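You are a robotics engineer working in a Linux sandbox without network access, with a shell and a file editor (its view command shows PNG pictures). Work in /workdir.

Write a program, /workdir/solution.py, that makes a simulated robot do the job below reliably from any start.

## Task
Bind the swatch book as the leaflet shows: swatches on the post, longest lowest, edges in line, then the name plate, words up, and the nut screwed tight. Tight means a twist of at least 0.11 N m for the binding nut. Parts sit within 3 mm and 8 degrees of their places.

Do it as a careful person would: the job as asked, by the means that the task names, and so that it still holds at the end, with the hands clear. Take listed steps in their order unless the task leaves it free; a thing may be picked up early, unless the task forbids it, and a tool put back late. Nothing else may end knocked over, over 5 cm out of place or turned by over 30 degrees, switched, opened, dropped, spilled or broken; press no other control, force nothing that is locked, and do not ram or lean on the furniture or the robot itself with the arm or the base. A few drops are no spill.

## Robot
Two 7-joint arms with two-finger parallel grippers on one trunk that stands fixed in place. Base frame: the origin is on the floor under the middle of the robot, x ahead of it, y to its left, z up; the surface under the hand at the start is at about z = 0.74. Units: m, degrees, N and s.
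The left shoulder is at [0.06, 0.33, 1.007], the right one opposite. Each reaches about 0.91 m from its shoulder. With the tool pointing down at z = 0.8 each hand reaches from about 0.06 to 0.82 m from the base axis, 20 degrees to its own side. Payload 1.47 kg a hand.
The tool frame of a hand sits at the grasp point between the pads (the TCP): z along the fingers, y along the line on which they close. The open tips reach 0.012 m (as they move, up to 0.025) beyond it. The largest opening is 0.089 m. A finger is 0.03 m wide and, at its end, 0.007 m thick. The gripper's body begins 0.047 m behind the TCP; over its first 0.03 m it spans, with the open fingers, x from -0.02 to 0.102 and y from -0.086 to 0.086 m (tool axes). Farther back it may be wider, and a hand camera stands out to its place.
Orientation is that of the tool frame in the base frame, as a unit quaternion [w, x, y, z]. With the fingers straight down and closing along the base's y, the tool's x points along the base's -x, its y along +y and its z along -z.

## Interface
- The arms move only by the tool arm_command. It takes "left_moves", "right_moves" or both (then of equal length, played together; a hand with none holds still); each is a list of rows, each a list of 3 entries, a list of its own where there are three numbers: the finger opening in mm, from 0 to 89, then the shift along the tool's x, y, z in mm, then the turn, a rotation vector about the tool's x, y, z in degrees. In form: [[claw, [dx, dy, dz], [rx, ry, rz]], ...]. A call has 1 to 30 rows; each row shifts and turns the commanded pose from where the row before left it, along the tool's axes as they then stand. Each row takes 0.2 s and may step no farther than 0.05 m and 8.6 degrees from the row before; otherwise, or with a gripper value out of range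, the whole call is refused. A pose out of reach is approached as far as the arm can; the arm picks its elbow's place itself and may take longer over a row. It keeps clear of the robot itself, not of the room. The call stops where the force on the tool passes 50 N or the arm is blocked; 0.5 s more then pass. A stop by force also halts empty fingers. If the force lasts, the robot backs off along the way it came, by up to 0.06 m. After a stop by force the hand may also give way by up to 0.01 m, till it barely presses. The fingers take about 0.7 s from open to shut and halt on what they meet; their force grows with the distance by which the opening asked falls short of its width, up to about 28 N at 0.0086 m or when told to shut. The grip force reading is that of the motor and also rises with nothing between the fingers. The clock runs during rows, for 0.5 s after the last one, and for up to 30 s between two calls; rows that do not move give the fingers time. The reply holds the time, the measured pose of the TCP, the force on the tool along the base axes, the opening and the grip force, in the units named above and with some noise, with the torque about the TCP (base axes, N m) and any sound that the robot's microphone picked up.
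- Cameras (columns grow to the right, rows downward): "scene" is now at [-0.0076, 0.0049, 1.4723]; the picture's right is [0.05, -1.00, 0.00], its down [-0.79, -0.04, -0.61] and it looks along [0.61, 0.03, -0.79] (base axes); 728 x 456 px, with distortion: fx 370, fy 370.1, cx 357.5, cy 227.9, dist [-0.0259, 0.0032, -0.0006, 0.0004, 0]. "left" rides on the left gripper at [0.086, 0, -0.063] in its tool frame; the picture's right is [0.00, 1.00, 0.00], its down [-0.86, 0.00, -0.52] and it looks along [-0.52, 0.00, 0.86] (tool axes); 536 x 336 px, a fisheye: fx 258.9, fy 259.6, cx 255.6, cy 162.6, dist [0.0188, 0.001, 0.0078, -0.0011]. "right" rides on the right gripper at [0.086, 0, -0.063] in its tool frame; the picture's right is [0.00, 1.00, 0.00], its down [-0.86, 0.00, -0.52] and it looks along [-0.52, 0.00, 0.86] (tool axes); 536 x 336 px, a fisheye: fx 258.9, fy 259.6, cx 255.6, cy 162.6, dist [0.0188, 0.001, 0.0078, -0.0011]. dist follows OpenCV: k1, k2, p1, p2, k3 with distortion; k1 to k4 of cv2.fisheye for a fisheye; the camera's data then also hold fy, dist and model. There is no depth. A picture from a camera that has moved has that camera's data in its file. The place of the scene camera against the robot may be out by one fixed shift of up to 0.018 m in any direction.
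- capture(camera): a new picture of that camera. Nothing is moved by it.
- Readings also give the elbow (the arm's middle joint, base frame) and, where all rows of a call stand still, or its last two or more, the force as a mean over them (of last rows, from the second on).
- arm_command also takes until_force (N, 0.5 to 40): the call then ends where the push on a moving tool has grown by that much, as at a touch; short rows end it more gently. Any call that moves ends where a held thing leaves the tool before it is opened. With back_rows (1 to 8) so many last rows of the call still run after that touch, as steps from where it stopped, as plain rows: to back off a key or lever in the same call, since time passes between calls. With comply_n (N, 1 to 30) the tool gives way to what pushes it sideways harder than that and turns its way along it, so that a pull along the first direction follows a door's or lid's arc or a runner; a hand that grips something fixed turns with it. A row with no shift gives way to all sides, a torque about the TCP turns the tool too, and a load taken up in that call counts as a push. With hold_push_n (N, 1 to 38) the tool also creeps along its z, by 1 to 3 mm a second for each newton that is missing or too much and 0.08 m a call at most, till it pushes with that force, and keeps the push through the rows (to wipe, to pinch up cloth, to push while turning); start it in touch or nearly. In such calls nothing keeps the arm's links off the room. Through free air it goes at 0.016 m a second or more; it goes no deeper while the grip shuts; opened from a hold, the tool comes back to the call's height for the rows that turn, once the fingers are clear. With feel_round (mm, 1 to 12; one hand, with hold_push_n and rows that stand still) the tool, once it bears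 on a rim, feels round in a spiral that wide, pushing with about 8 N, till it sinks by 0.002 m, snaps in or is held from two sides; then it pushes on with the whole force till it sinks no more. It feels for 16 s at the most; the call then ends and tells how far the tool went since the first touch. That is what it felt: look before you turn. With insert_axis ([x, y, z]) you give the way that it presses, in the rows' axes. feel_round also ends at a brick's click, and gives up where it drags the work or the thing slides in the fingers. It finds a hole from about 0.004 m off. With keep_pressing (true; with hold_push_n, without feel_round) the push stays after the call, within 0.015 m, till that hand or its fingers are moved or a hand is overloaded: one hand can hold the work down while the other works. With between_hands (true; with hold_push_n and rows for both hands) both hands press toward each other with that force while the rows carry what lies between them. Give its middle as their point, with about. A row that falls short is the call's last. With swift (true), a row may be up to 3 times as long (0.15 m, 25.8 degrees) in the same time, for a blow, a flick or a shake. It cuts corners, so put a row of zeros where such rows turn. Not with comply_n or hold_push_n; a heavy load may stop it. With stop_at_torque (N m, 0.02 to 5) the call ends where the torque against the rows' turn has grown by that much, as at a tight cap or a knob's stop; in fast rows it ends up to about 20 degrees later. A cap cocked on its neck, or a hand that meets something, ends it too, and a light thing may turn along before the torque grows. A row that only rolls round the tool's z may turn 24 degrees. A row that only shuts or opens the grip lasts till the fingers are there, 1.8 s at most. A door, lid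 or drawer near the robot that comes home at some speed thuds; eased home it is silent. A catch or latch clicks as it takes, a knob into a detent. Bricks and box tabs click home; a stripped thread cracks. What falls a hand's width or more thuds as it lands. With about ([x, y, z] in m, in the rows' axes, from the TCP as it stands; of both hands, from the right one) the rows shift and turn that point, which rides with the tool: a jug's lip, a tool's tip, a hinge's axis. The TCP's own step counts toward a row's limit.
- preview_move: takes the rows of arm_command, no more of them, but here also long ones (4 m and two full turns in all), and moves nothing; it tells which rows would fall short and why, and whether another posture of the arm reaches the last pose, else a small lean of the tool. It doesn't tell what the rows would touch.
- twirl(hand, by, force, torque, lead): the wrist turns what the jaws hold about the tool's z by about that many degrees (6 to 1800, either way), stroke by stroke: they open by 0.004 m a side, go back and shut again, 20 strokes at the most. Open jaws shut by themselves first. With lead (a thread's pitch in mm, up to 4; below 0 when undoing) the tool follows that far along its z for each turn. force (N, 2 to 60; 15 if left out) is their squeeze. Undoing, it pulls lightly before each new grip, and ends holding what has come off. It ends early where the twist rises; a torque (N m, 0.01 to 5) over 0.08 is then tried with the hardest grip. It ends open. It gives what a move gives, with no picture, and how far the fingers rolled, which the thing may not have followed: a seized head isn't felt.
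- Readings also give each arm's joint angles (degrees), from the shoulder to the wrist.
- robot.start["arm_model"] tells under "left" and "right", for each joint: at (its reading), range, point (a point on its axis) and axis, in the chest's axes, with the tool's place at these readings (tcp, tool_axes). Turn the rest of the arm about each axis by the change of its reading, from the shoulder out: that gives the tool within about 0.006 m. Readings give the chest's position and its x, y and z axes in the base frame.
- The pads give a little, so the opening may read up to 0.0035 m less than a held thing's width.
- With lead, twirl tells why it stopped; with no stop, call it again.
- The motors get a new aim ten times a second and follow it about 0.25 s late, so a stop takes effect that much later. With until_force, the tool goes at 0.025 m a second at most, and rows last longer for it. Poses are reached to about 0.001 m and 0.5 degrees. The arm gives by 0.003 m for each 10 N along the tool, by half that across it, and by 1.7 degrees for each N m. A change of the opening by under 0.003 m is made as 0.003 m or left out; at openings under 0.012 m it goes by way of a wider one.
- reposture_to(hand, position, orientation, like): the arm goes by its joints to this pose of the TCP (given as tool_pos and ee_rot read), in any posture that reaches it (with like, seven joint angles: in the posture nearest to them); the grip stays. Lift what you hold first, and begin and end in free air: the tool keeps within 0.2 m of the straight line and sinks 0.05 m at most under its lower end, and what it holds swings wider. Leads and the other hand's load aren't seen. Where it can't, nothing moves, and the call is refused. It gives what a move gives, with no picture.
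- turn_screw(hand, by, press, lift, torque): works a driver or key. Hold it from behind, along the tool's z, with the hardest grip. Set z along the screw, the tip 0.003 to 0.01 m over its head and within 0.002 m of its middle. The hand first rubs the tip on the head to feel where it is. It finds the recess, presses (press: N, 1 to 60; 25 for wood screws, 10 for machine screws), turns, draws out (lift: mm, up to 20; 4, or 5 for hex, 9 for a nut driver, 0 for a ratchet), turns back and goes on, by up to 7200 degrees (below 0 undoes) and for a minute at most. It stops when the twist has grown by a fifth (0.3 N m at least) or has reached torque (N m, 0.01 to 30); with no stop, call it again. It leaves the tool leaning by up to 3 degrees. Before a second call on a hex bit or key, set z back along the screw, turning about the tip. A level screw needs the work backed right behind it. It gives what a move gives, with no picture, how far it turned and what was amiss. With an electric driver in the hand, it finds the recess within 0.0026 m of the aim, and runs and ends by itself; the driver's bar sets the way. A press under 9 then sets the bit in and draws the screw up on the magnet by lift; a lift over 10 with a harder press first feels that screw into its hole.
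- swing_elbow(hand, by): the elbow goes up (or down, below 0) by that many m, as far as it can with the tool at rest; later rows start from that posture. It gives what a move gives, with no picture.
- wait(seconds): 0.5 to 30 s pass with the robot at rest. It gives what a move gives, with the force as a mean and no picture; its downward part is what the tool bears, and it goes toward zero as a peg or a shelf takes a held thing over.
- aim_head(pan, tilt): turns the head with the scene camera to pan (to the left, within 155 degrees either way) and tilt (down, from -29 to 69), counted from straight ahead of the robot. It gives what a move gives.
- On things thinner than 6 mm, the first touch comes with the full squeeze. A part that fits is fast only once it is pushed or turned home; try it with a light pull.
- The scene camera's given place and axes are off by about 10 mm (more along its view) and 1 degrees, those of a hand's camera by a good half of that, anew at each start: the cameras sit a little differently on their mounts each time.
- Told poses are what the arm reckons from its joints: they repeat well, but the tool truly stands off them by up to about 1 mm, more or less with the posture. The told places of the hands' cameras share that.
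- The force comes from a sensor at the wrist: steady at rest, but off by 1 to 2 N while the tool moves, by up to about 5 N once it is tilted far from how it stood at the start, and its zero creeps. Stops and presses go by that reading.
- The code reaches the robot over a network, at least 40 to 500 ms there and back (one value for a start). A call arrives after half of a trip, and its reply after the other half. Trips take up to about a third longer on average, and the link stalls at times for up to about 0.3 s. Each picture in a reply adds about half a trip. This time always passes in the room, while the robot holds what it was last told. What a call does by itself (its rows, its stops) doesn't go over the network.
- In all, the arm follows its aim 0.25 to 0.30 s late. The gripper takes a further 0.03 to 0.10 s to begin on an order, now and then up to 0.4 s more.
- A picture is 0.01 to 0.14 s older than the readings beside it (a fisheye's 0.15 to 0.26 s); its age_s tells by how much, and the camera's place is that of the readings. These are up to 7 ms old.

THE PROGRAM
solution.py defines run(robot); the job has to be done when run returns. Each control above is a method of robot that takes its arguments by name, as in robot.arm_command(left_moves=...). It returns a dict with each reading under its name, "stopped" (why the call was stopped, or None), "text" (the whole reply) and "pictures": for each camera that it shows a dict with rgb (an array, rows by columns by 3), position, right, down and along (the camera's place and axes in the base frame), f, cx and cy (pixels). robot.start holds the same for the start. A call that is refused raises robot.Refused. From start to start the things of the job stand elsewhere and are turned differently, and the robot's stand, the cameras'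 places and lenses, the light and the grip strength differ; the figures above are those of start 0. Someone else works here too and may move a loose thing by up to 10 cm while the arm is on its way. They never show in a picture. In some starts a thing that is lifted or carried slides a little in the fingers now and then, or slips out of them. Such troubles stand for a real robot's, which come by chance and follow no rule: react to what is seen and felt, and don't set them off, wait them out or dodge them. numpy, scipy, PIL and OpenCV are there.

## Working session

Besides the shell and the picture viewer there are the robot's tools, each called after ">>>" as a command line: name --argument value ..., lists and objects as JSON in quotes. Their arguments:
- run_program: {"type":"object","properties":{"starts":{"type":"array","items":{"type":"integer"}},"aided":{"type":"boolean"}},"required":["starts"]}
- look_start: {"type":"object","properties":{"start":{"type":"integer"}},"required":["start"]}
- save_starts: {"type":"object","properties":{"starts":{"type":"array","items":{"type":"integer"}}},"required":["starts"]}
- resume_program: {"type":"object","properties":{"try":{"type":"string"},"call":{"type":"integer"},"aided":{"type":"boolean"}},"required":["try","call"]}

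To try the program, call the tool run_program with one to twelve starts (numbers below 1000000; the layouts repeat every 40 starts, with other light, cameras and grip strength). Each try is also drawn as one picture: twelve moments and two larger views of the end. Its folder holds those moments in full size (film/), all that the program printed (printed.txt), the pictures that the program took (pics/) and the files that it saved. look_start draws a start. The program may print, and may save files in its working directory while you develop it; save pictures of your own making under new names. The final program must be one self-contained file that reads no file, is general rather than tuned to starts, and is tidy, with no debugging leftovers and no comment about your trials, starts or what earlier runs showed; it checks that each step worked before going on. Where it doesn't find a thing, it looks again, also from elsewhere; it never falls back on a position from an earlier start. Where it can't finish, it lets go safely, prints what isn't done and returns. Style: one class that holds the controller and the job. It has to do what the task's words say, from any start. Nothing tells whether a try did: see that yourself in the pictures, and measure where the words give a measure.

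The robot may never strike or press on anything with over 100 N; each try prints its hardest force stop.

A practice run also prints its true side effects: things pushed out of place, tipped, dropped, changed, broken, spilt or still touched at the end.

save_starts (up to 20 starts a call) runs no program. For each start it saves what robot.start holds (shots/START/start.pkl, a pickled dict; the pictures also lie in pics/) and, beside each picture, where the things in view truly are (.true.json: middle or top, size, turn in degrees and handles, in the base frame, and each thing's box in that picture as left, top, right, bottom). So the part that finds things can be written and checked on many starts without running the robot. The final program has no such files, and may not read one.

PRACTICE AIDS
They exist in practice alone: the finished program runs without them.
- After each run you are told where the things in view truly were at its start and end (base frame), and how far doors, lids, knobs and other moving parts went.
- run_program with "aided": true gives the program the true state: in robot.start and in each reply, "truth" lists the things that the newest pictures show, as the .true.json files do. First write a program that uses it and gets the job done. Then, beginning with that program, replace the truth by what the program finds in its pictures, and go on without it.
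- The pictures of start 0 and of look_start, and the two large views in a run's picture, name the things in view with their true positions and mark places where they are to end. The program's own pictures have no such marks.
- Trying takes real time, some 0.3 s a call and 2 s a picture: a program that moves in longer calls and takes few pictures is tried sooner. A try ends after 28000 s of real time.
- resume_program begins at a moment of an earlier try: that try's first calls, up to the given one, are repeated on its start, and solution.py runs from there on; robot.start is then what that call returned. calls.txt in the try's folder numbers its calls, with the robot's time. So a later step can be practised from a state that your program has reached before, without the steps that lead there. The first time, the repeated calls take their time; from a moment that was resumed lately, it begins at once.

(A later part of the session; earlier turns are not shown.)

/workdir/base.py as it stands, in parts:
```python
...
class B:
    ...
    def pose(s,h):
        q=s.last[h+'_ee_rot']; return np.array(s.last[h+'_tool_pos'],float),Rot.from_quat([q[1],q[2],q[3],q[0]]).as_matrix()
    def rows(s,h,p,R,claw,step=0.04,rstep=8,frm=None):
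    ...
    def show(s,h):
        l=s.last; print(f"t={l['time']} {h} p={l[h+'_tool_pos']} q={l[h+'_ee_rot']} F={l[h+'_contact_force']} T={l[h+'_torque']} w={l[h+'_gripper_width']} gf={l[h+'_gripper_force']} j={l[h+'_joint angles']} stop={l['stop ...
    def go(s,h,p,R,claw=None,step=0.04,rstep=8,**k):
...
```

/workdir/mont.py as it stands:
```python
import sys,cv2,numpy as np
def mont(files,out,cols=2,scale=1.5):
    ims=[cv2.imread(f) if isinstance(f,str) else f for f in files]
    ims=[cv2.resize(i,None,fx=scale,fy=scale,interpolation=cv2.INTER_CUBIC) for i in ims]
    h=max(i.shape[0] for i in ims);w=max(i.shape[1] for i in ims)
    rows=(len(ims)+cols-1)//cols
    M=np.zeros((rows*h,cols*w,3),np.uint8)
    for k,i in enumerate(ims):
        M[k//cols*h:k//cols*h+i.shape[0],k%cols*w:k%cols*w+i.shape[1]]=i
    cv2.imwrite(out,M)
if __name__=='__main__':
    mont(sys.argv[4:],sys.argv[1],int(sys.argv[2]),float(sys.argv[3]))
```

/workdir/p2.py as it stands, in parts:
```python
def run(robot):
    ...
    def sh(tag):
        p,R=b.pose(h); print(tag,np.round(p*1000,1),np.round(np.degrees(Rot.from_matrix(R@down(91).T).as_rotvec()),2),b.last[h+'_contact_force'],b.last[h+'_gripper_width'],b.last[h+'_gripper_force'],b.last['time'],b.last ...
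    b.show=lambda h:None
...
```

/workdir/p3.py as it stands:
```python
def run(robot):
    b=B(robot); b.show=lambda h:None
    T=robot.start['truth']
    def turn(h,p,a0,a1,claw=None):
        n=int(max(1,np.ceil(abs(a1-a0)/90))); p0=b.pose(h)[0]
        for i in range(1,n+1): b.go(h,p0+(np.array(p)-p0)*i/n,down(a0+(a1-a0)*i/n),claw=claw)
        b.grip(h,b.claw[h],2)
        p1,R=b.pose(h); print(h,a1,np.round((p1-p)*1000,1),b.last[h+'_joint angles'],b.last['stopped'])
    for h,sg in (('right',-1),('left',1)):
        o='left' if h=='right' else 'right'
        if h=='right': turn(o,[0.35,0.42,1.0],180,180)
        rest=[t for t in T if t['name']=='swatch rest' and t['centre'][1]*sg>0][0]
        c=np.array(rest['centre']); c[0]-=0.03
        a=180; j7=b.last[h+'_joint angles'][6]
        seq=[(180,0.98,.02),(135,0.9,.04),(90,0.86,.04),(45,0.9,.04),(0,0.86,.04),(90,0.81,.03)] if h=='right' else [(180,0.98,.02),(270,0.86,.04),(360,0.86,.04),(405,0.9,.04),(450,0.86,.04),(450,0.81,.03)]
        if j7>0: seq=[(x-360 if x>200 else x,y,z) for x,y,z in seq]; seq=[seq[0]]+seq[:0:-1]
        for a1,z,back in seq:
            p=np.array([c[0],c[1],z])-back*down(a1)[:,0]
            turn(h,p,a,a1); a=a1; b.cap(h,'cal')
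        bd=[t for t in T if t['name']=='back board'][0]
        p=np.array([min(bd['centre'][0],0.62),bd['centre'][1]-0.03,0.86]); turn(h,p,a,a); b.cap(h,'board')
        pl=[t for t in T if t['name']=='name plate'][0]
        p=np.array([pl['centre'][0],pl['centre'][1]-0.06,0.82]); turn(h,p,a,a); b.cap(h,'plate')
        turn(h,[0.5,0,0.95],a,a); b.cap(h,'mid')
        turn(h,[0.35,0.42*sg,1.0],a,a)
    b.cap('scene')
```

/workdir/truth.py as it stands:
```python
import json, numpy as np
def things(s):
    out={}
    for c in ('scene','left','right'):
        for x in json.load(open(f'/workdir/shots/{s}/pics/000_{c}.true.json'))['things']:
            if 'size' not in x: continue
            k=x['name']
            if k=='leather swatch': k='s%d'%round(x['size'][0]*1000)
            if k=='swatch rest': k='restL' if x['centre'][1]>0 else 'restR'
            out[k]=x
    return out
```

```bash
cd /workdir; cat > eng.py <<'E'
import numpy as np, cv2, pickle
from types import SimpleNamespace as NS
from scipy.spatial.transform import Rotation as Rot
from scipy.optimize import least_squares
def frame(p=(0,0,0),R=np.eye(3)):
    T=np.eye(4);T[:3,:3]=R;T[:3,3]=p;return T
def twist(v): return frame(v[:3],Rot.from_rotvec(v[3:]).as_matrix())
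def flat(x,y,z,a): return twist([x,y,z,0,0,a])
def ap(T,P): return P@T[:3,:3].T+T[:3,3]
def project(v,c):
    r=np.hypot(c[...,0],c[...,1]);th=np.arctan2(r,c[...,2]);t=th*th;k=v.dist
    d=th*(1+t*(k[0]+t*(k[1]+t*(k[2]+t*k[3]))))/np.maximum(r,1e-9)
    return np.stack([v.f*c[...,0]*d+v.cx,v.fy*c[...,1]*d+v.cy],-1)
def mkview(d,h,src='tool'):
    c=d['pictures'][h];q=d[h+'_ee_rot']
    a=np.arcsin(0.5175)
    M=frame([.086,0,-.063],np.array([[0,1,0],[-np.cos(a),0,-np.sin(a)],[-np.sin(a),0,np.cos(a)]]).T)
    tool=frame(d[h+'_tool_pos'],Rot.from_quat([*q[1:],q[0]]).as_matrix())
    cam=frame(c['position'],Rot.from_matrix(np.column_stack([c['right'],c['down'],c['along']])).as_matrix())
    if src=='cam': tool=cam@np.linalg.inv(M)
    return NS(img=c['rgb'].astype(np.float32),f=c['f'],fy=c['fy'],cx=c['cx'],cy=c['cy'],dist=c['dist'],tool=tool,M=M,truth=d.get('truth'),w=d[h+'_gripper_width'])
def outline(L,W,e,r,hole,step=0.004):
    P=[];N=[];K=[]
    for k,(a,b,n) in enumerate([((e,-W/2+r),(e,W/2-r),(1,0)),((e-L,-W/2+r),(e-L,W/2-r),(-1,0)),((e-L+r,W/2),(e-r,W/2),(0,1)),((e-L+r,-W/2),(e-r,-W/2),(0,-1))]):
        m=max(2,int(np.hypot(a[0]-b[0],a[1]-b[1])/step))
        for t in (np.arange(m)+.5)/m: P.append(np.array(a)*(1-t)+np.array(b)*t);N.append(n);K.append(k)
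    for sx in (1,-1):
        for sy in (1,-1):
            n=np.array([sx,sy])/np.sqrt(2);P.append(np.array([e-r if sx>0 else e-L+r,sy*(W/2-r)])+r*n);N.append(n);K.append(5)
    if hole:
        for a in np.arange(16)*np.pi/8: n=np.array([np.cos(a),np.sin(a)]);P.append(hole/2*n);N.append(-n);K.append(4)
    z=np.zeros((len(P),1));return np.hstack([P,z]),np.hstack([N,z]),np.array(K)
def edges(v,C,P,N,thick,reach):
    "C: part->camera"
    eye=np.linalg.inv(C)[:3,3]
    wall=((eye-P)*N).sum(1)>0
    S=P-np.outer(wall,[0,0,thick])
    uv=project(v,ap(C,S));t=project(v,ap(C,S+np.cross([0,0,1],N)*1e-4))-uv;t/=np.linalg.norm(t,axis=1)[:,None]
    n=np.stack([t[:,1],-t[:,0]],1);n*=np.sign(((project(v,ap(C,S+N*1e-4))-uv)*n).sum(1))[:,None]
    s=np.arange(-reach-1,reach+1.01,.5)
    g=uv[:,None,None]+s[None,:,None,None]*n[:,None,None]+np.array([-1.5,0,1.5])[None,None,:,None]*t[:,None,None]
    g=g.astype(np.float32).reshape(len(P),-1,2)
    prof=cv2.remap(v.img,g[...,0],g[...,1],cv2.INTER_LINEAR,borderMode=cv2.BORDER_REPLICATE).reshape(len(P),len(s),3,3).mean(2)
    G=np.linalg.norm(prof[:,4:]-prof[:,:-4],axis=2);s=s[2:-2]
    i=np.clip(np.argmax(G*np.exp(-.5*(s/reach)**2),1),1,len(s)-2);k=np.arange(len(P))
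    for _ in range(2): i=np.clip(i+np.argmax(np.stack([G[k,i-1],G[k,i],G[k,i+1]]),0)-1,1,len(s)-2)
    a,b,c=G[k,i-1],G[k,i],G[k,i+1]
    off=s[i]+.25*np.clip((a-c)/np.minimum(a-2*b+c,-1e-3),-1,1)
    H,Wd=v.img.shape[:2]
    ok=(b>=a)&(b>=c)&(b>10)&(uv[:,0]>4)&(uv[:,0]<Wd-5)&(uv[:,1]>4)&(uv[:,1]<H-5)
    ww=((uv-project(v,ap(C,P)))*n).sum(1)
    return NS(S=S,n=n,uv=uv+off[:,None]*n,ok=ok,wall=wall,off=off,G=b,ww=ww)
E
cat > ba.py <<'E'
from eng import *
import sys
from truth import things
np.set_printoptions(precision=2,suppress=True,linewidth=200)
LEN={'right':[154,128,89,63],'left':[141,115,102,76]}
for s in (0,9,15,24):
  L=pickle.load(open(f'runs/006_start{s}/log.pkl','rb'));T=things(s)
  for h in ('right','left'):
   for src in ('tool','cam'):
    V=[mkview(d,h,src) for tag,cam,d in L if cam==h and tag=='cal']
    parts=[]
    for l in LEN[h]:
        t=T['s%d'%l];a=np.radians(t['yaw']+180);u=np.array([np.cos(a),np.sin(a)]);c=np.array(t['centre'][:2])+u*(l/2000-.016)
        parts.append([*c,a])
    x=np.r_[np.zeros(6),np.ravel(parts)];x0=x.copy()
    shapes=[outline(l/1000,.05,.016,.006,.0075) for l in LEN[h]]
    def C(x,v,k): return np.linalg.inv(v.tool@v.M@twist(x[:6]))@flat(x[6+3*k],x[7+3*k],.76,x[8+3*k])
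    for it,reach in enumerate((14,10,6,4,3,2)):
        E=[]
        for v in (V if it>1 else V[:5]):
            for k,(P,N,K) in enumerate(shapes):
                e=edges(v,C(x,v,k),P,N,.0032,reach); e.ok&=(e.uv[:,1]<190)|(abs(e.uv[:,0]-256)<75)
                if it<3: e.ok&=K!=4
                E.append((v,k,e,K))
        def res(x): return np.concatenate([((project(v,ap(C(x,v,k),e.S[e.ok]))-e.uv[e.ok])*e.n[e.ok]).sum(1) for v,k,e,K in E]+[(x[6:]-x0[6:])*300])
        r=least_squares(res,x,loss='cauchy',f_scale=max(reach/4,.5),x_scale=.001);x=r.x
    print(s,h,src,'corr',x[:3]*1000,np.degrees(x[3:6]),'med res',np.median(abs(r.fun)).round(3),'pos err',((x-x0)[6:].reshape(-1,3)[:,:2].mean(0)*1000))
    if src=='cam':
        out=[]
        for kk in range(6):
          for w in (0,1):
            o=np.concatenate([e.off[e.ok&(K==kk)&(e.wall==w)]*np.linalg.norm(C(x,v,k)[:3,3])/259*1000 for v,k,e,K in E]);out.append(np.median(o) if len(o) else np.nan)
        print('    offs mm front,back,l,r,hole,corner (nowall,wall)',np.array(out))
E
python3 ba.py
```

```text
0 right tool corr [-3.1   4.89  6.88] [ 0.88  0.89 -0.17] med res 0.269 pos err [-0.13  0.92]
0 right cam corr [-3.32  4.47  8.05] [ 0.84  1.1  -0.5 ] med res 0.262 pos err [-0.78  1.56]
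    offs mm front,back,l,r,hole,corner (nowall,wall) [-0.04  0.13  0.03   nan -0.26 -0.02 -0.05 -0.12  0.27  0.04  0.13  0.03]
0 left tool corr [-0.86 -6.7   4.07] [-0.22 -0.03 -0.32] med res 0.417 pos err [0.44 0.27]
0 left cam corr [-0.84 -5.99  3.95] [-0.16  0.02 -0.45] med res 0.4 pos err [0.31 0.12]
    offs mm front,back,l,r,hole,corner (nowall,wall) [-0.13  0.03 -0.08  0.28 -0.15 -0.3  -0.16 -0.3  -0.01 -0.24 -0.04  0.31]
9 right tool corr [-0.36  4.44 -7.09] [-0.42  0.17 -0.88] med res 0.238 pos err [ 0.64 -0.03]
9 right cam corr [ 0.08  4.02 -5.96] [-0.44  0.06 -0.71] med res 0.215 pos err [ 0.1  -0.76]
    offs mm front,back,l,r,hole,corner (nowall,wall) [ 0.05  0.05  0.08   nan -0.31 -0.02 -0.03 -0.57  0.33 -0.02  0.17 -0.03]
9 left tool corr [0.88 0.04 6.  ] [-0.31  0.23  0.06] med res 0.433 pos err [ 0.54 -0.03]
9 left cam corr [1.02 0.66 5.87] [-0.27  0.18  0.05] med res 0.416 pos err [ 0.37 -0.5 ]
    offs mm front,back,l,r,hole,corner (nowall,wall) [-0.01  0.09  0.13  0.12 -0.19 -0.23 -0.12 -0.4   0.11 -0.29  0.08 -0.26]
15 right tool corr [-0.43 -4.02 10.34] [-0.31  0.15 -0.25] med res 0.265 pos err [1.1 0.2]
15 right cam corr [-0.43 -4.09 11.9 ] [-0.2   0.07 -0.16] med res 0.285 pos err [ 1.8 -0.7]
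    offs mm front,back,l,r,hole,corner (nowall,wall) [ 0.01  0.04  0.03   nan -0.47 -0.06 -0.08 -0.24  0.33  0.11  0.13  0.08]
15 left tool corr [ 1.66 -2.91 -1.34] [0.35 0.42 0.34] med res 0.425 pos err [ 0.04 -0.73]
15 left cam corr [ 1.78 -2.46 -1.89] [0.37 0.38 0.34] med res 0.411 pos err [ 0.21 -0.91]
    offs mm front,back,l,r,hole,corner (nowall,wall) [-0.13  0.21  0.16  0.05 -0.19 -0.32 -0.24 -0.3   0.1  -0.37  0.02  0.01]
24 right tool corr [-0.81 -1.95 -0.08] [-0.1   0.06  0.17] med res 0.262 pos err [ 0.35 -0.19]
24 right cam corr [-0.64 -2.18  1.  ] [-0.09 -0.12  0.5 ] med res 0.259 pos err [0.87 0.57]
    offs mm front,back,l,r,hole,corner (nowall,wall) [ 0.09  0.03  0.06   nan -0.3  -0.02 -0.02 -0.37  0.29 -0.    0.13  0.23]
24 left tool corr [-0.97  0.42  7.09] [ 0.03 -0.09 -0.16] med res 0.329 pos err [-0.06 -0.14]
24 left cam corr [-1.2   0.69  6.54] [-0.03 -0.18  0.32] med res 0.363 pos err [-0.2   0.18]
    offs mm front,back,l,r,hole,corner (nowall,wall) [ 0.04  0.14  0.16  0.32 -0.2  -0.34 -0.2  -0.29  0.06 -0.15  0.16  0.05]
```

```bash
cd /workdir; cat > ba2.py <<'E'
from eng import *
from truth import things
from mont import mont
np.set_printoptions(precision=2,suppress=True,linewidth=200)
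LEN={'right':[154,128,89,63],'left':[141,115,102,76]}
ims=[]
for s in (0,9,15,24):
  L=pickle.load(open(f'runs/006_start{s}/log.pkl','rb'));T=things(s)
  for h in ('right','left'):
    V=[mkview(d,h,'cam') for tag,cam,d in L if cam==h and tag=='cal']
    parts=[]
    for l in LEN[h]:
        t=T['s%d'%l];a=np.radians(t['yaw']+180);u=np.array([np.cos(a),np.sin(a)]);c=np.array(t['centre'][:2])+u*(l/2000-.016)
        parts.append([*c,a])
    # extras: dW, dfront, dback, dhole, dthick, dcorner + per-view pose
    x=np.r_[np.zeros(6),np.ravel(parts),np.zeros(6),np.zeros(3*len(V))];x0=x.copy()
    shapes=[outline(l/1000,.05,.016,.006,.0075,0.002) for l in LEN[h]]
    for i,v in enumerate(V): v.i=i
    def C(x,v,k): return np.linalg.inv(frame(x[24+3*v.i:27+3*v.i])@v.tool@v.M@twist(x[:6]))@flat(x[6+3*k],x[7+3*k],.76,x[8+3*k])
    def grow(x,k):
        P,N,K=shapes[k];g=np.array([x[19],x[20],x[18]/2,x[18]/2,-x[21]/2,x[23]])[K];return N*g[:,None]
    for it,reach in enumerate((14,10,6,4,3,2,2,2)):
        E=[]
        for v in (V if it>1 else V[:5]):
            for k,(P,N,K) in enumerate(shapes):
                e=edges(v,C(x,v,k),P+grow(x,k),N,.0032+x[22],reach); e.ok&=(e.uv[:,1]<190)|(abs(e.uv[:,0]-256)<75)
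                if it<3: e.ok&=K!=4
                E.append((v,k,e,K))
        def res(x): return np.concatenate([((project(v,ap(C(x,v,k),(shapes[k][0]+grow(x,k)-np.outer(e.wall,[0,0,.0032+x[22]]))[e.ok]))-e.uv[e.ok])*e.n[e.ok]).sum(1) for v,k,e,K in E]+[(x[6:18]-x0[6:18])*300,np.tile(x[18:24]*(1e3 if it<4 else 50),100 if it<4 else 1),np.tile(x[24:]*300,30)])
        r=least_squares(res,x,loss='cauchy',f_scale=max(reach/6,.4),x_scale=.001,max_nfev=15);x=r.x
    print(s,h,'corr',x[:3]*1000,np.degrees(x[3:6]),'med',np.median(abs(r.fun[:-700])).round(3),'dW,dfront,dback,dhole,dthick,dcorner',x[18:24]*1000,'views',x[24:].reshape(-1,3).std(0)*1000)
    if s in(0,15):
        v=V[-1];im=cv2.resize(v.img[:260,60:470,::-1].astype(np.uint8),None,fx=2,fy=2,interpolation=cv2.INTER_CUBIC)
        for vv,k,e,K in E:
            if vv is v:
                for p,o,ok in zip(e.uv,e.off,e.ok):
                    if ok: cv2.circle(im,(int((p[0]-60)*2+1),int(p[1]*2+1)),1,(0,255,0) if abs(o)<.5 else (0,0,255),-1)
        ims.append(im)
mont(ims,'v/a.png',2,1)
E
time python3 ba2.py
```

```text
0 right corr [-1.83  4.68  8.31] [ 0.83  0.64 -0.34] med 0.136 dW,dfront,dback,dhole,dthick,dcorner [ 0.13 -0.06  0.02 -0.86 -3.03  0.19] views [0.16 0.17 0.15]
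0 left corr [-0.59 -6.19  4.81] [-0.16 -0.05 -0.5 ] med 0.137 dW,dfront,dback,dhole,dthick,dcorner [-0.21 -0.08 -0.2  -0.57 -3.    0.06] views [0.18 0.22 0.17]
9 right corr [ 0.51  4.61 -5.66] [-0.32  0.01 -0.9 ] med 0.116 dW,dfront,dback,dhole,dthick,dcorner [ 0.13  0.    0.09 -0.87 -2.92  0.22] views [0.1  0.06 0.12]
9 left corr [1.82 1.09 6.88] [-0.12 -0.02 -0.15] med 0.115 dW,dfront,dback,dhole,dthick,dcorner [-0.09 -0.14 -0.2  -0.77 -3.21  0.02] views [0.17 0.17 0.16]
15 right corr [ 0.83 -3.21 11.33] [-0.09 -0.09 -0.75] med 0.177 dW,dfront,dback,dhole,dthick,dcorner [ 0.52  0.1   0.37 -1.13 -2.49  0.44] views [0.21 0.1  0.3 ]
15 left corr [ 2.48 -2.39 -1.07] [0.37 0.18 0.3 ] med 0.192 dW,dfront,dback,dhole,dthick,dcorner [ 0.01 -0.14  0.07 -0.71 -3.04  0.14] views [0.1  0.16 0.16]
24 right corr [ 0.06 -1.71  1.15] [-0.02 -0.15  0.03] med 0.128 dW,dfront,dback,dhole,dthick,dcorner [ 0.27  0.01  0.18 -0.93 -3.16  0.25] views [0.12 0.07 0.21]
24 left corr [-0.89  0.98  7.65] [ 0.09 -0.18  0.04] med 0.117 dW,dfront,dback,dhole,dthick,dcorner [-0.2  -0.1  -0.15 -0.65 -3.05  0.07] views [0.15 0.08 0.11]
real	0m34.313s
user	1m4.522s
sys	0m0.090s
```

View /workdir/v/a.png

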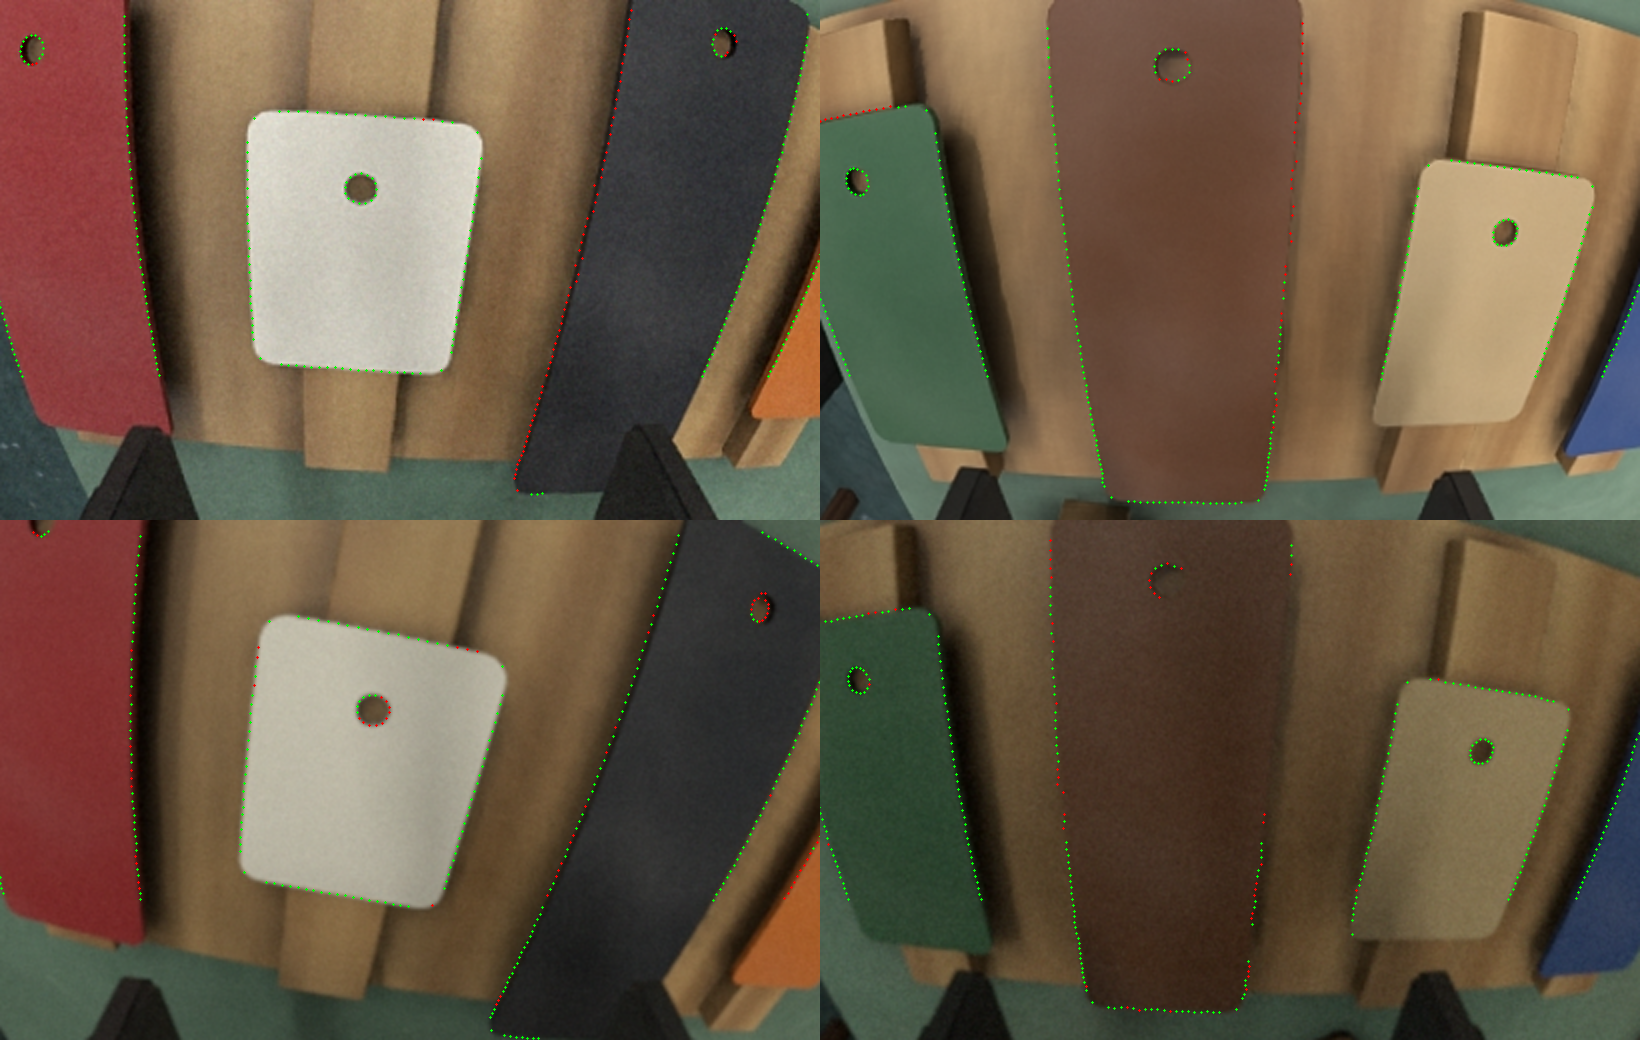

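```bash
cd /workdir; cat > orth.py <<'E'
from eng import *
from truth import things
from mont import mont
ims=[]
for s in (0,3,8,16,22,24,25,30,32,35,36,39):
    d=pickle.load(open(f'shots/{s}/start.pkl','rb'));T=things(s)
    xs=np.arange(0.95,0.28,-.002);ys=np.arange(.4,-.4,-.002)
    X,Y=np.meshgrid(xs,ys,indexing='ij');P=np.stack([X,Y,X*0+.74],-1)
    out=0
    for h in ('left','right'):
        v=mkview(d,h,'cam');uv=project(v,ap(np.linalg.inv(v.tool@v.M),P)).astype(np.float32)
        im=cv2.remap(v.img,uv[...,0],uv[...,1],cv2.INTER_LINEAR)
        out=np.where(((Y>0)==(h=='left'))[...,None],im,out)
    out=np.ascontiguousarray(out[...,::-1].astype(np.uint8))
    for x in (.4,.5,.6,.7,.8,.9): cv2.line(out,(0,int((.95-x)/.002)),(400,int((.95-x)/.002)),(255,255,0),1); cv2.putText(out,str(x),(0,int((.95-x)/.002)),0,.4,(0,0,255))
    for sy in (.33,-.33): cv2.circle(out,(int((.4-sy)/.002),int((.95-.06)/.002)),int(.70/.002),(255,0,255),1)
    cv2.putText(out,str(s),(360,20),0,.6,(0,0,255),2)
    ims.append(out)
mont(ims,'v/a.png',4,1)
E
python3 orth.py
```

```text
(no output)
```

View /workdir/v/a.png

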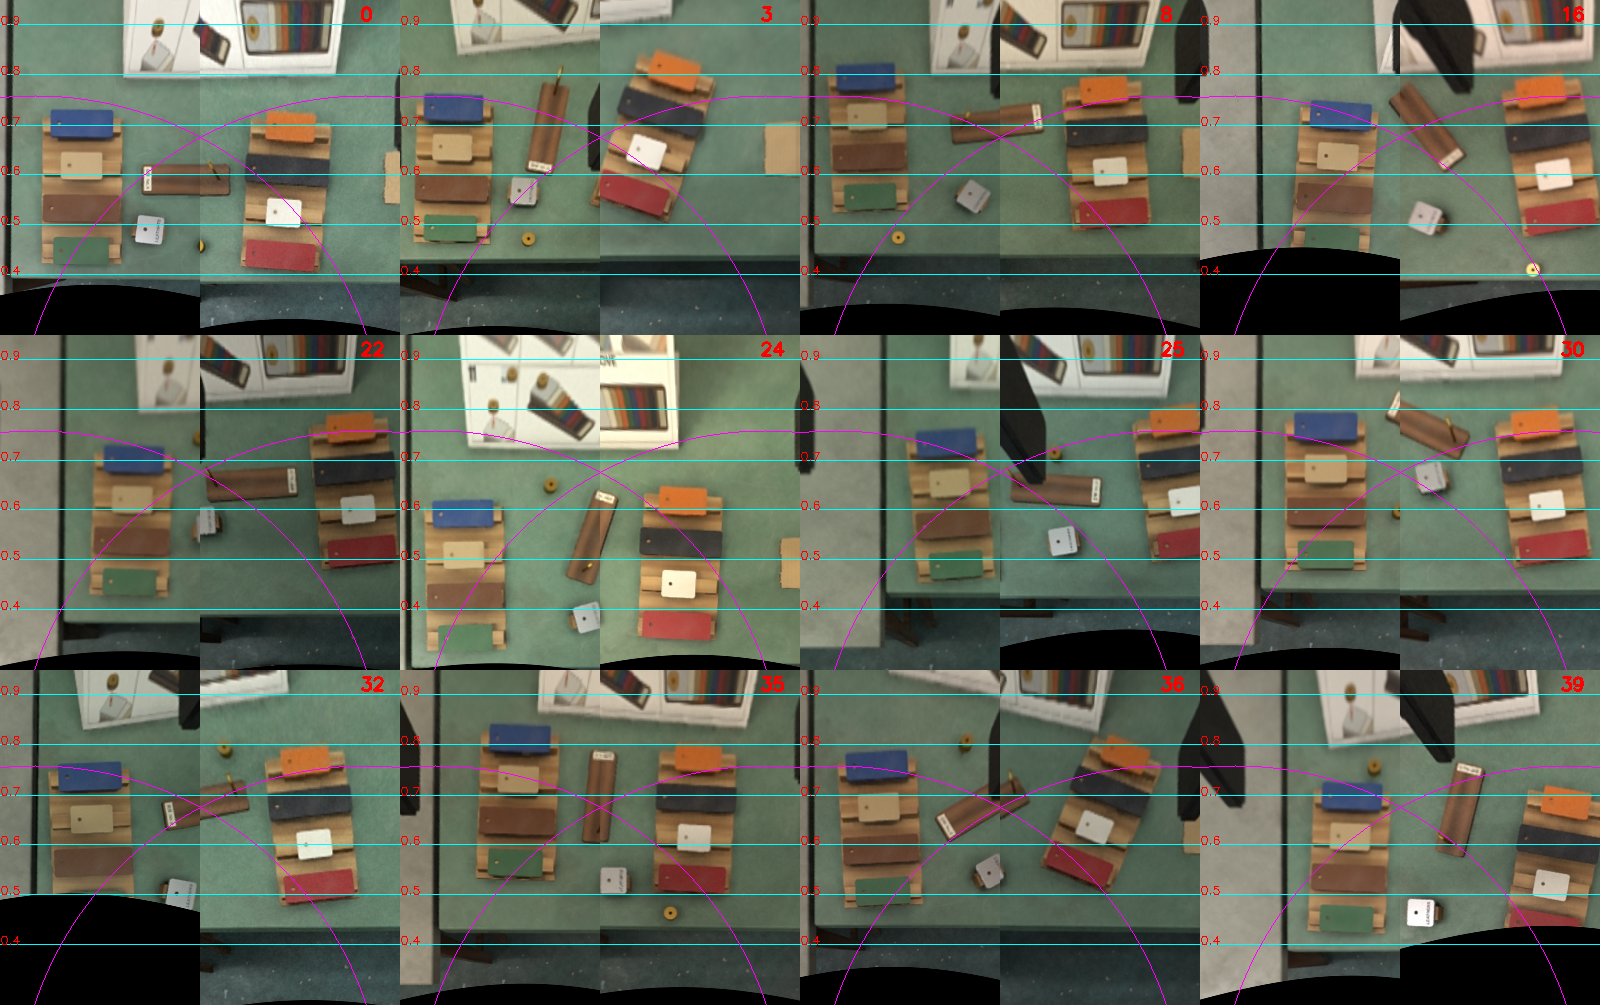

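```bash
cd /workdir; cat > feas.py <<'E'
import numpy as np,cv2
from truth import things
from scipy.ndimage import distance_transform_edt as edt
res=.002
xs=np.arange(.25,.95,res);ys=np.arange(-.5,.5,res);X,Y=np.meshgrid(xs,ys,indexing='ij')
def rect(t,L=None,W=None):
    a=np.radians(t['yaw']);dx=X-t['centre'][0];dy=Y-t['centre'][1]
    return (abs(dx*np.cos(a)+dy*np.sin(a))<t['size'][0]/2)&(abs(-dx*np.sin(a)+dy*np.cos(a))<t['size'][1]/2)
for s in range(40):
    T=things(s);occ=np.zeros(X.shape,bool)
    for k,t in T.items():
        if k not in('back board','binding nut') and 'buckle' not in k: occ|=rect(t)
    nut=rect(T['binding nut'])
    xm=min(X[occ|nut]);edge=max(e for e in(.29,.34,.39,.44) if e<=xm)
    out=[]
    for O in (occ|nut,occ):
        D=edt(~O)*res
        px,py=np.meshgrid(np.arange(.4,.76,.005),np.arange(-.25,.25,.005),indexing='ij');best=(9,)
        for hd in range(-150,151,10):
            a=np.radians(hd);u=np.array([np.cos(a),np.sin(a)]);v=np.array([-u[1],u[0]])
            cl=np.full(px.shape,1.)
            pts=[(x,y) for x in np.linspace(-.159,.02,19) for y in (-.029,0,.029)]+[(x,y) for x in np.linspace(-.08,-.01,6) for y in(-.043,.043)]
            for x,y in pts:
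                qx=px+x*u[0]+y*v[0];qy=py+x*u[1]+y*v[1]
                cl=np.minimum(cl,D[np.clip(((qx-.25)/res).astype(int),0,len(xs)-1),((qy+.5)/res).astype(int)]);cl=np.minimum(cl,qx-edge+.01)
            d=np.zeros(px.shape)
            for b in(.025,.07):
                for sy in(.33,-.33): d=np.maximum(d,np.hypot(px-b*u[0]-.06,py-b*u[1]-sy))
            d[cl<.008]=9;i=np.unravel_index(d.argmin(),d.shape)
            if d[i]<best[0]:best=(round(d[i],3),hd,round(px[i],3),round(py[i],3))
        out.append(tuple(float(b) for b in best))
    print(s,edge,out)
E
python3 feas.py
```

```text
0 0.39 [(0.584, -110.0, 0.51, -0.055), (0.521, -80.0, 0.445, -0.05)]
1 0.44 [(0.621, -150.0, 0.47, -0.11), (0.621, -150.0, 0.47, -0.11)]
2 0.39 [(0.517, 80.0, 0.445, 0.045), (0.517, 80.0, 0.445, 0.045)]
3 0.44 [(0.562, 80.0, 0.495, 0.055), (0.562, 80.0, 0.495, 0.055)]
4 0.34 [(0.528, -80.0, 0.46, -0.04), (0.528, -80.0, 0.46, -0.04)]
5 0.44 [(0.575, 80.0, 0.495, 0.01), (0.575, 80.0, 0.495, 0.01)]
6 0.39 [(0.532, -80.0, 0.445, -0.02), (0.532, -80.0, 0.445, -0.02)]
7 0.39 [(0.615, 80.0, 0.445, -0.09), (0.605, 90.0, 0.55, 0.045)]
8 0.44 [(0.562, -80.0, 0.495, -0.055), (0.562, -80.0, 0.495, -0.055)]
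9 0.39 [(0.604, -10.0, 0.55, 0.05), (0.604, -10.0, 0.55, 0.05)]
10 0.44 [(0.645, 90.0, 0.595, 0.04), (0.565, 80.0, 0.495, 0.06)]
11 0.34 [(0.578, 120.0, 0.495, 0.055), (0.556, -150.0, 0.4, -0.09)]
12 0.39 [(0.535, -80.0, 0.445, -0.015), (0.535, -80.0, 0.445, -0.015)]
13 0.39 [(0.574, 90.0, 0.435, -0.035), (0.524, -80.0, 0.445, -0.055)]
14 0.39 [(0.562, 150.0, 0.435, 0.06), (0.562, 150.0, 0.435, 0.06)]
15 0.39 [(0.604, 90.0, 0.545, 0.04), (0.604, 90.0, 0.545, 0.04)]
16 0.39 [(0.518, 80.0, 0.445, 0.04), (0.518, 80.0, 0.445, 0.04)]
17 0.39 [(0.612, 90.0, 0.54, 0.02), (0.606, 70.0, 0.555, 0.015)]
18 0.44 [(0.637, 0.0, 0.62, 0.015), (0.637, 0.0, 0.62, 0.015)]
19 0.39 [(0.587, 80.0, 0.445, -0.055), (0.587, 80.0, 0.445, -0.055)]
20 0.39 [(0.582, 10.0, 0.55, -0.015), (0.582, 10.0, 0.55, -0.015)]
21 0.39 [(0.583, 130.0, 0.425, 0.13), (0.56, 130.0, 0.43, 0.095)]
22 0.39 [(0.518, 80.0, 0.445, 0.04), (0.518, 80.0, 0.445, 0.04)]
23 0.39 [(0.605, 60.0, 0.52, -0.04), (0.517, -80.0, 0.445, -0.045)]
24 0.29 [(0.536, -100.0, 0.455, -0.05), (0.536, -100.0, 0.455, -0.05)]
25 0.44 [(0.634, 0.0, 0.6, -0.04), (0.634, 0.0, 0.6, -0.04)]
26 0.39 [(0.634, -70.0, 0.595, -0.02), (0.578, 80.0, 0.445, 0.13)]
27 0.39 [(0.655, 60.0, 0.635, 0.02), (0.616, 50.0, 0.59, 0.01)]
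28 0.34 [(0.515, -80.0, 0.4, -0.085), (0.496, -80.0, 0.4, -0.06)]
29 0.29 [(0.586, 70.0, 0.525, 0.01), (0.559, -60.0, 0.4, -0.145)]
30 0.44 [(0.554, 90.0, 0.485, 0.045), (0.554, 90.0, 0.485, 0.045)]
31 0.39 [(0.531, -120.0, 0.43, -0.06), (0.516, -90.0, 0.435, -0.05)]
32 0.44 [(0.587, -150.0, 0.47, -0.055), (0.587, -150.0, 0.47, -0.055)]
33 0.39 [(0.538, -80.0, 0.445, -0.075), (0.538, -80.0, 0.445, -0.075)]
34 0.34 [(0.497, -80.0, 0.4, -0.025), (0.497, -80.0, 0.4, -0.025)]
35 0.44 [(0.595, -80.0, 0.495, 0.02), (0.595, -80.0, 0.495, 0.02)]
36 0.44 [(0.598, -80.0, 0.495, -0.11), (0.598, -80.0, 0.495, -0.11)]
37 0.39 [(0.557, 150.0, 0.42, 0.07), (0.557, 150.0, 0.42, 0.07)]
38 0.34 [(0.556, 120.0, 0.46, 0.065), (0.554, 140.0, 0.405, 0.1)]
39 0.39 [(0.635, 60.0, 0.58, -0.02), (0.635, 60.0, 0.58, -0.02)]
```

```bash
cd /workdir; cat > col.py <<'E'
from eng import *
from truth import things
import collections
np.set_printoptions(precision=2,suppress=True,linewidth=200)
S=collections.defaultdict(list)
for s in range(40):
    d=pickle.load(open(f'shots/{s}/start.pkl','rb'));T=things(s)
    for h in ('left','right'):
        v=mkview(d,h,'cam');Ci=np.linalg.inv(v.tool@v.M)
        def col(P):
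            uv=project(v,ap(Ci,P))
            if not((uv[:,0]>30)&(uv[:,0]<490)&(uv[:,1]>5)&(uv[:,1]<195)).all(): return
            return np.median(v.img[uv[:,1].round().astype(int),uv[:,0].round().astype(int)],0)
        for k,t in T.items():
            if k[0]=='s' or k in('back board','name plate'):
                F=flat(*t['centre'][:2],.745 if k=='back board' else .76,np.radians(t['yaw']))
                c=col(ap(F,np.array([[x*t['size'][0],y,0] for x in np.linspace(-.2,.2,7) for y in(-.008,0,.008)])))
                if c is not None:S[k].append(c)
        X,Y=np.meshgrid(np.arange(.45,.75,.01),np.arange(-.3,.3,.01));uv=project(v,ap(Ci,np.stack([X,Y,X*0+.74],-1).reshape(-1,3)));uv=uv[(uv[:,0]>30)&(uv[:,0]<490)&(uv[:,1]>5)&(uv[:,1]<195)]
        c=v.img[uv[:,1].astype(int),uv[:,0].astype(int)];S['table'].append(np.median(c[c[:,1]>c[:,0]*1.08],0))
        hsv=cv2.cvtColor(v.img.astype(np.uint8),cv2.COLOR_RGB2HSV)
        uv=project(v,ap(Ci,np.array([T['binding nut']['centre']])))[0]
        if 30<uv[0]<490 and 15<uv[1]<195:
            c=v.img[int(uv[1])-14:int(uv[1])+14,int(uv[0])-14:int(uv[0])+14].reshape(-1,3);S['nut'].append(np.median(c[np.argsort(c[:,2]-c[:,0])[:60]],0))
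for k,c in S.items():
    c=np.array(c);l=np.log(c+12);f=np.stack([l[:,0]-l[:,1],l[:,2]-l[:,1],l.mean(1)],1)
    print(k,len(c),np.median(c,0),'med',np.median(f,0),'lo',np.percentile(f,2,0),'hi',np.percentile(f,98,0))
E
python3 col.py
```

```text
back board 31 [105.  81.  61.] med [ 0.25 -0.26  4.53] lo [ 0.2  -0.32  4.27] hi [ 0.32 -0.17  4.71]
s141 62 [110.  76.  57.] med [ 0.32 -0.25  4.51] lo [ 0.27 -0.31  4.29] hi [ 0.41 -0.2   4.77]
s102 60 [ 78.  108.   80.5] med [-0.28 -0.27  4.6 ] lo [-0.35 -0.33  4.38] hi [-0.21 -0.22  4.83]
s76 23 [187. 160. 120.] med [ 0.14 -0.29  5.11] lo [ 0.11 -0.34  4.92] hi [ 0.19 -0.24  5.28]
name plate 76 [177. 179. 172.] med [ 0.01 -0.03  5.24] lo [-0.03 -0.09  4.81] hi [0.09 0.03 5.59]
table 80 [ 97. 117.  97.] med [-0.17 -0.16  4.74] lo [-0.21 -0.23  4.54] hi [-0.11 -0.08  4.98]
nut 62 [157.75 124.    55.  ] med [ 0.22 -0.69  4.76] lo [ 0.08 -0.75  4.15] hi [ 0.31 -0.47  5.36]
s128 51 [132.  50.  48.] med [ 0.82 -0.03  4.39] lo [ 0.69 -0.09  4.18] hi [0.92 0.05 4.69]
s63 52 [203.5 196.  179. ] med [ 0.03 -0.09  5.32] lo [-0.01 -0.15  5.05] hi [ 0.11 -0.02  5.51]
s115 6 [ 67.   84.  126.5] med [-0.21  0.34  4.62] lo [-0.29  0.27  4.44] hi [-0.16  0.37  4.84]
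s154 22 [52.5 52.  51. ] med [ 0.   -0.02  4.16] lo [-0.05 -0.07  3.98] hi [0.05 0.08 4.34]
s89 7 [190. 107.  49.] med [ 0.55 -0.67  4.75] lo [ 0.5  -0.72  4.59] hi [ 0.58 -0.59  4.87]
```

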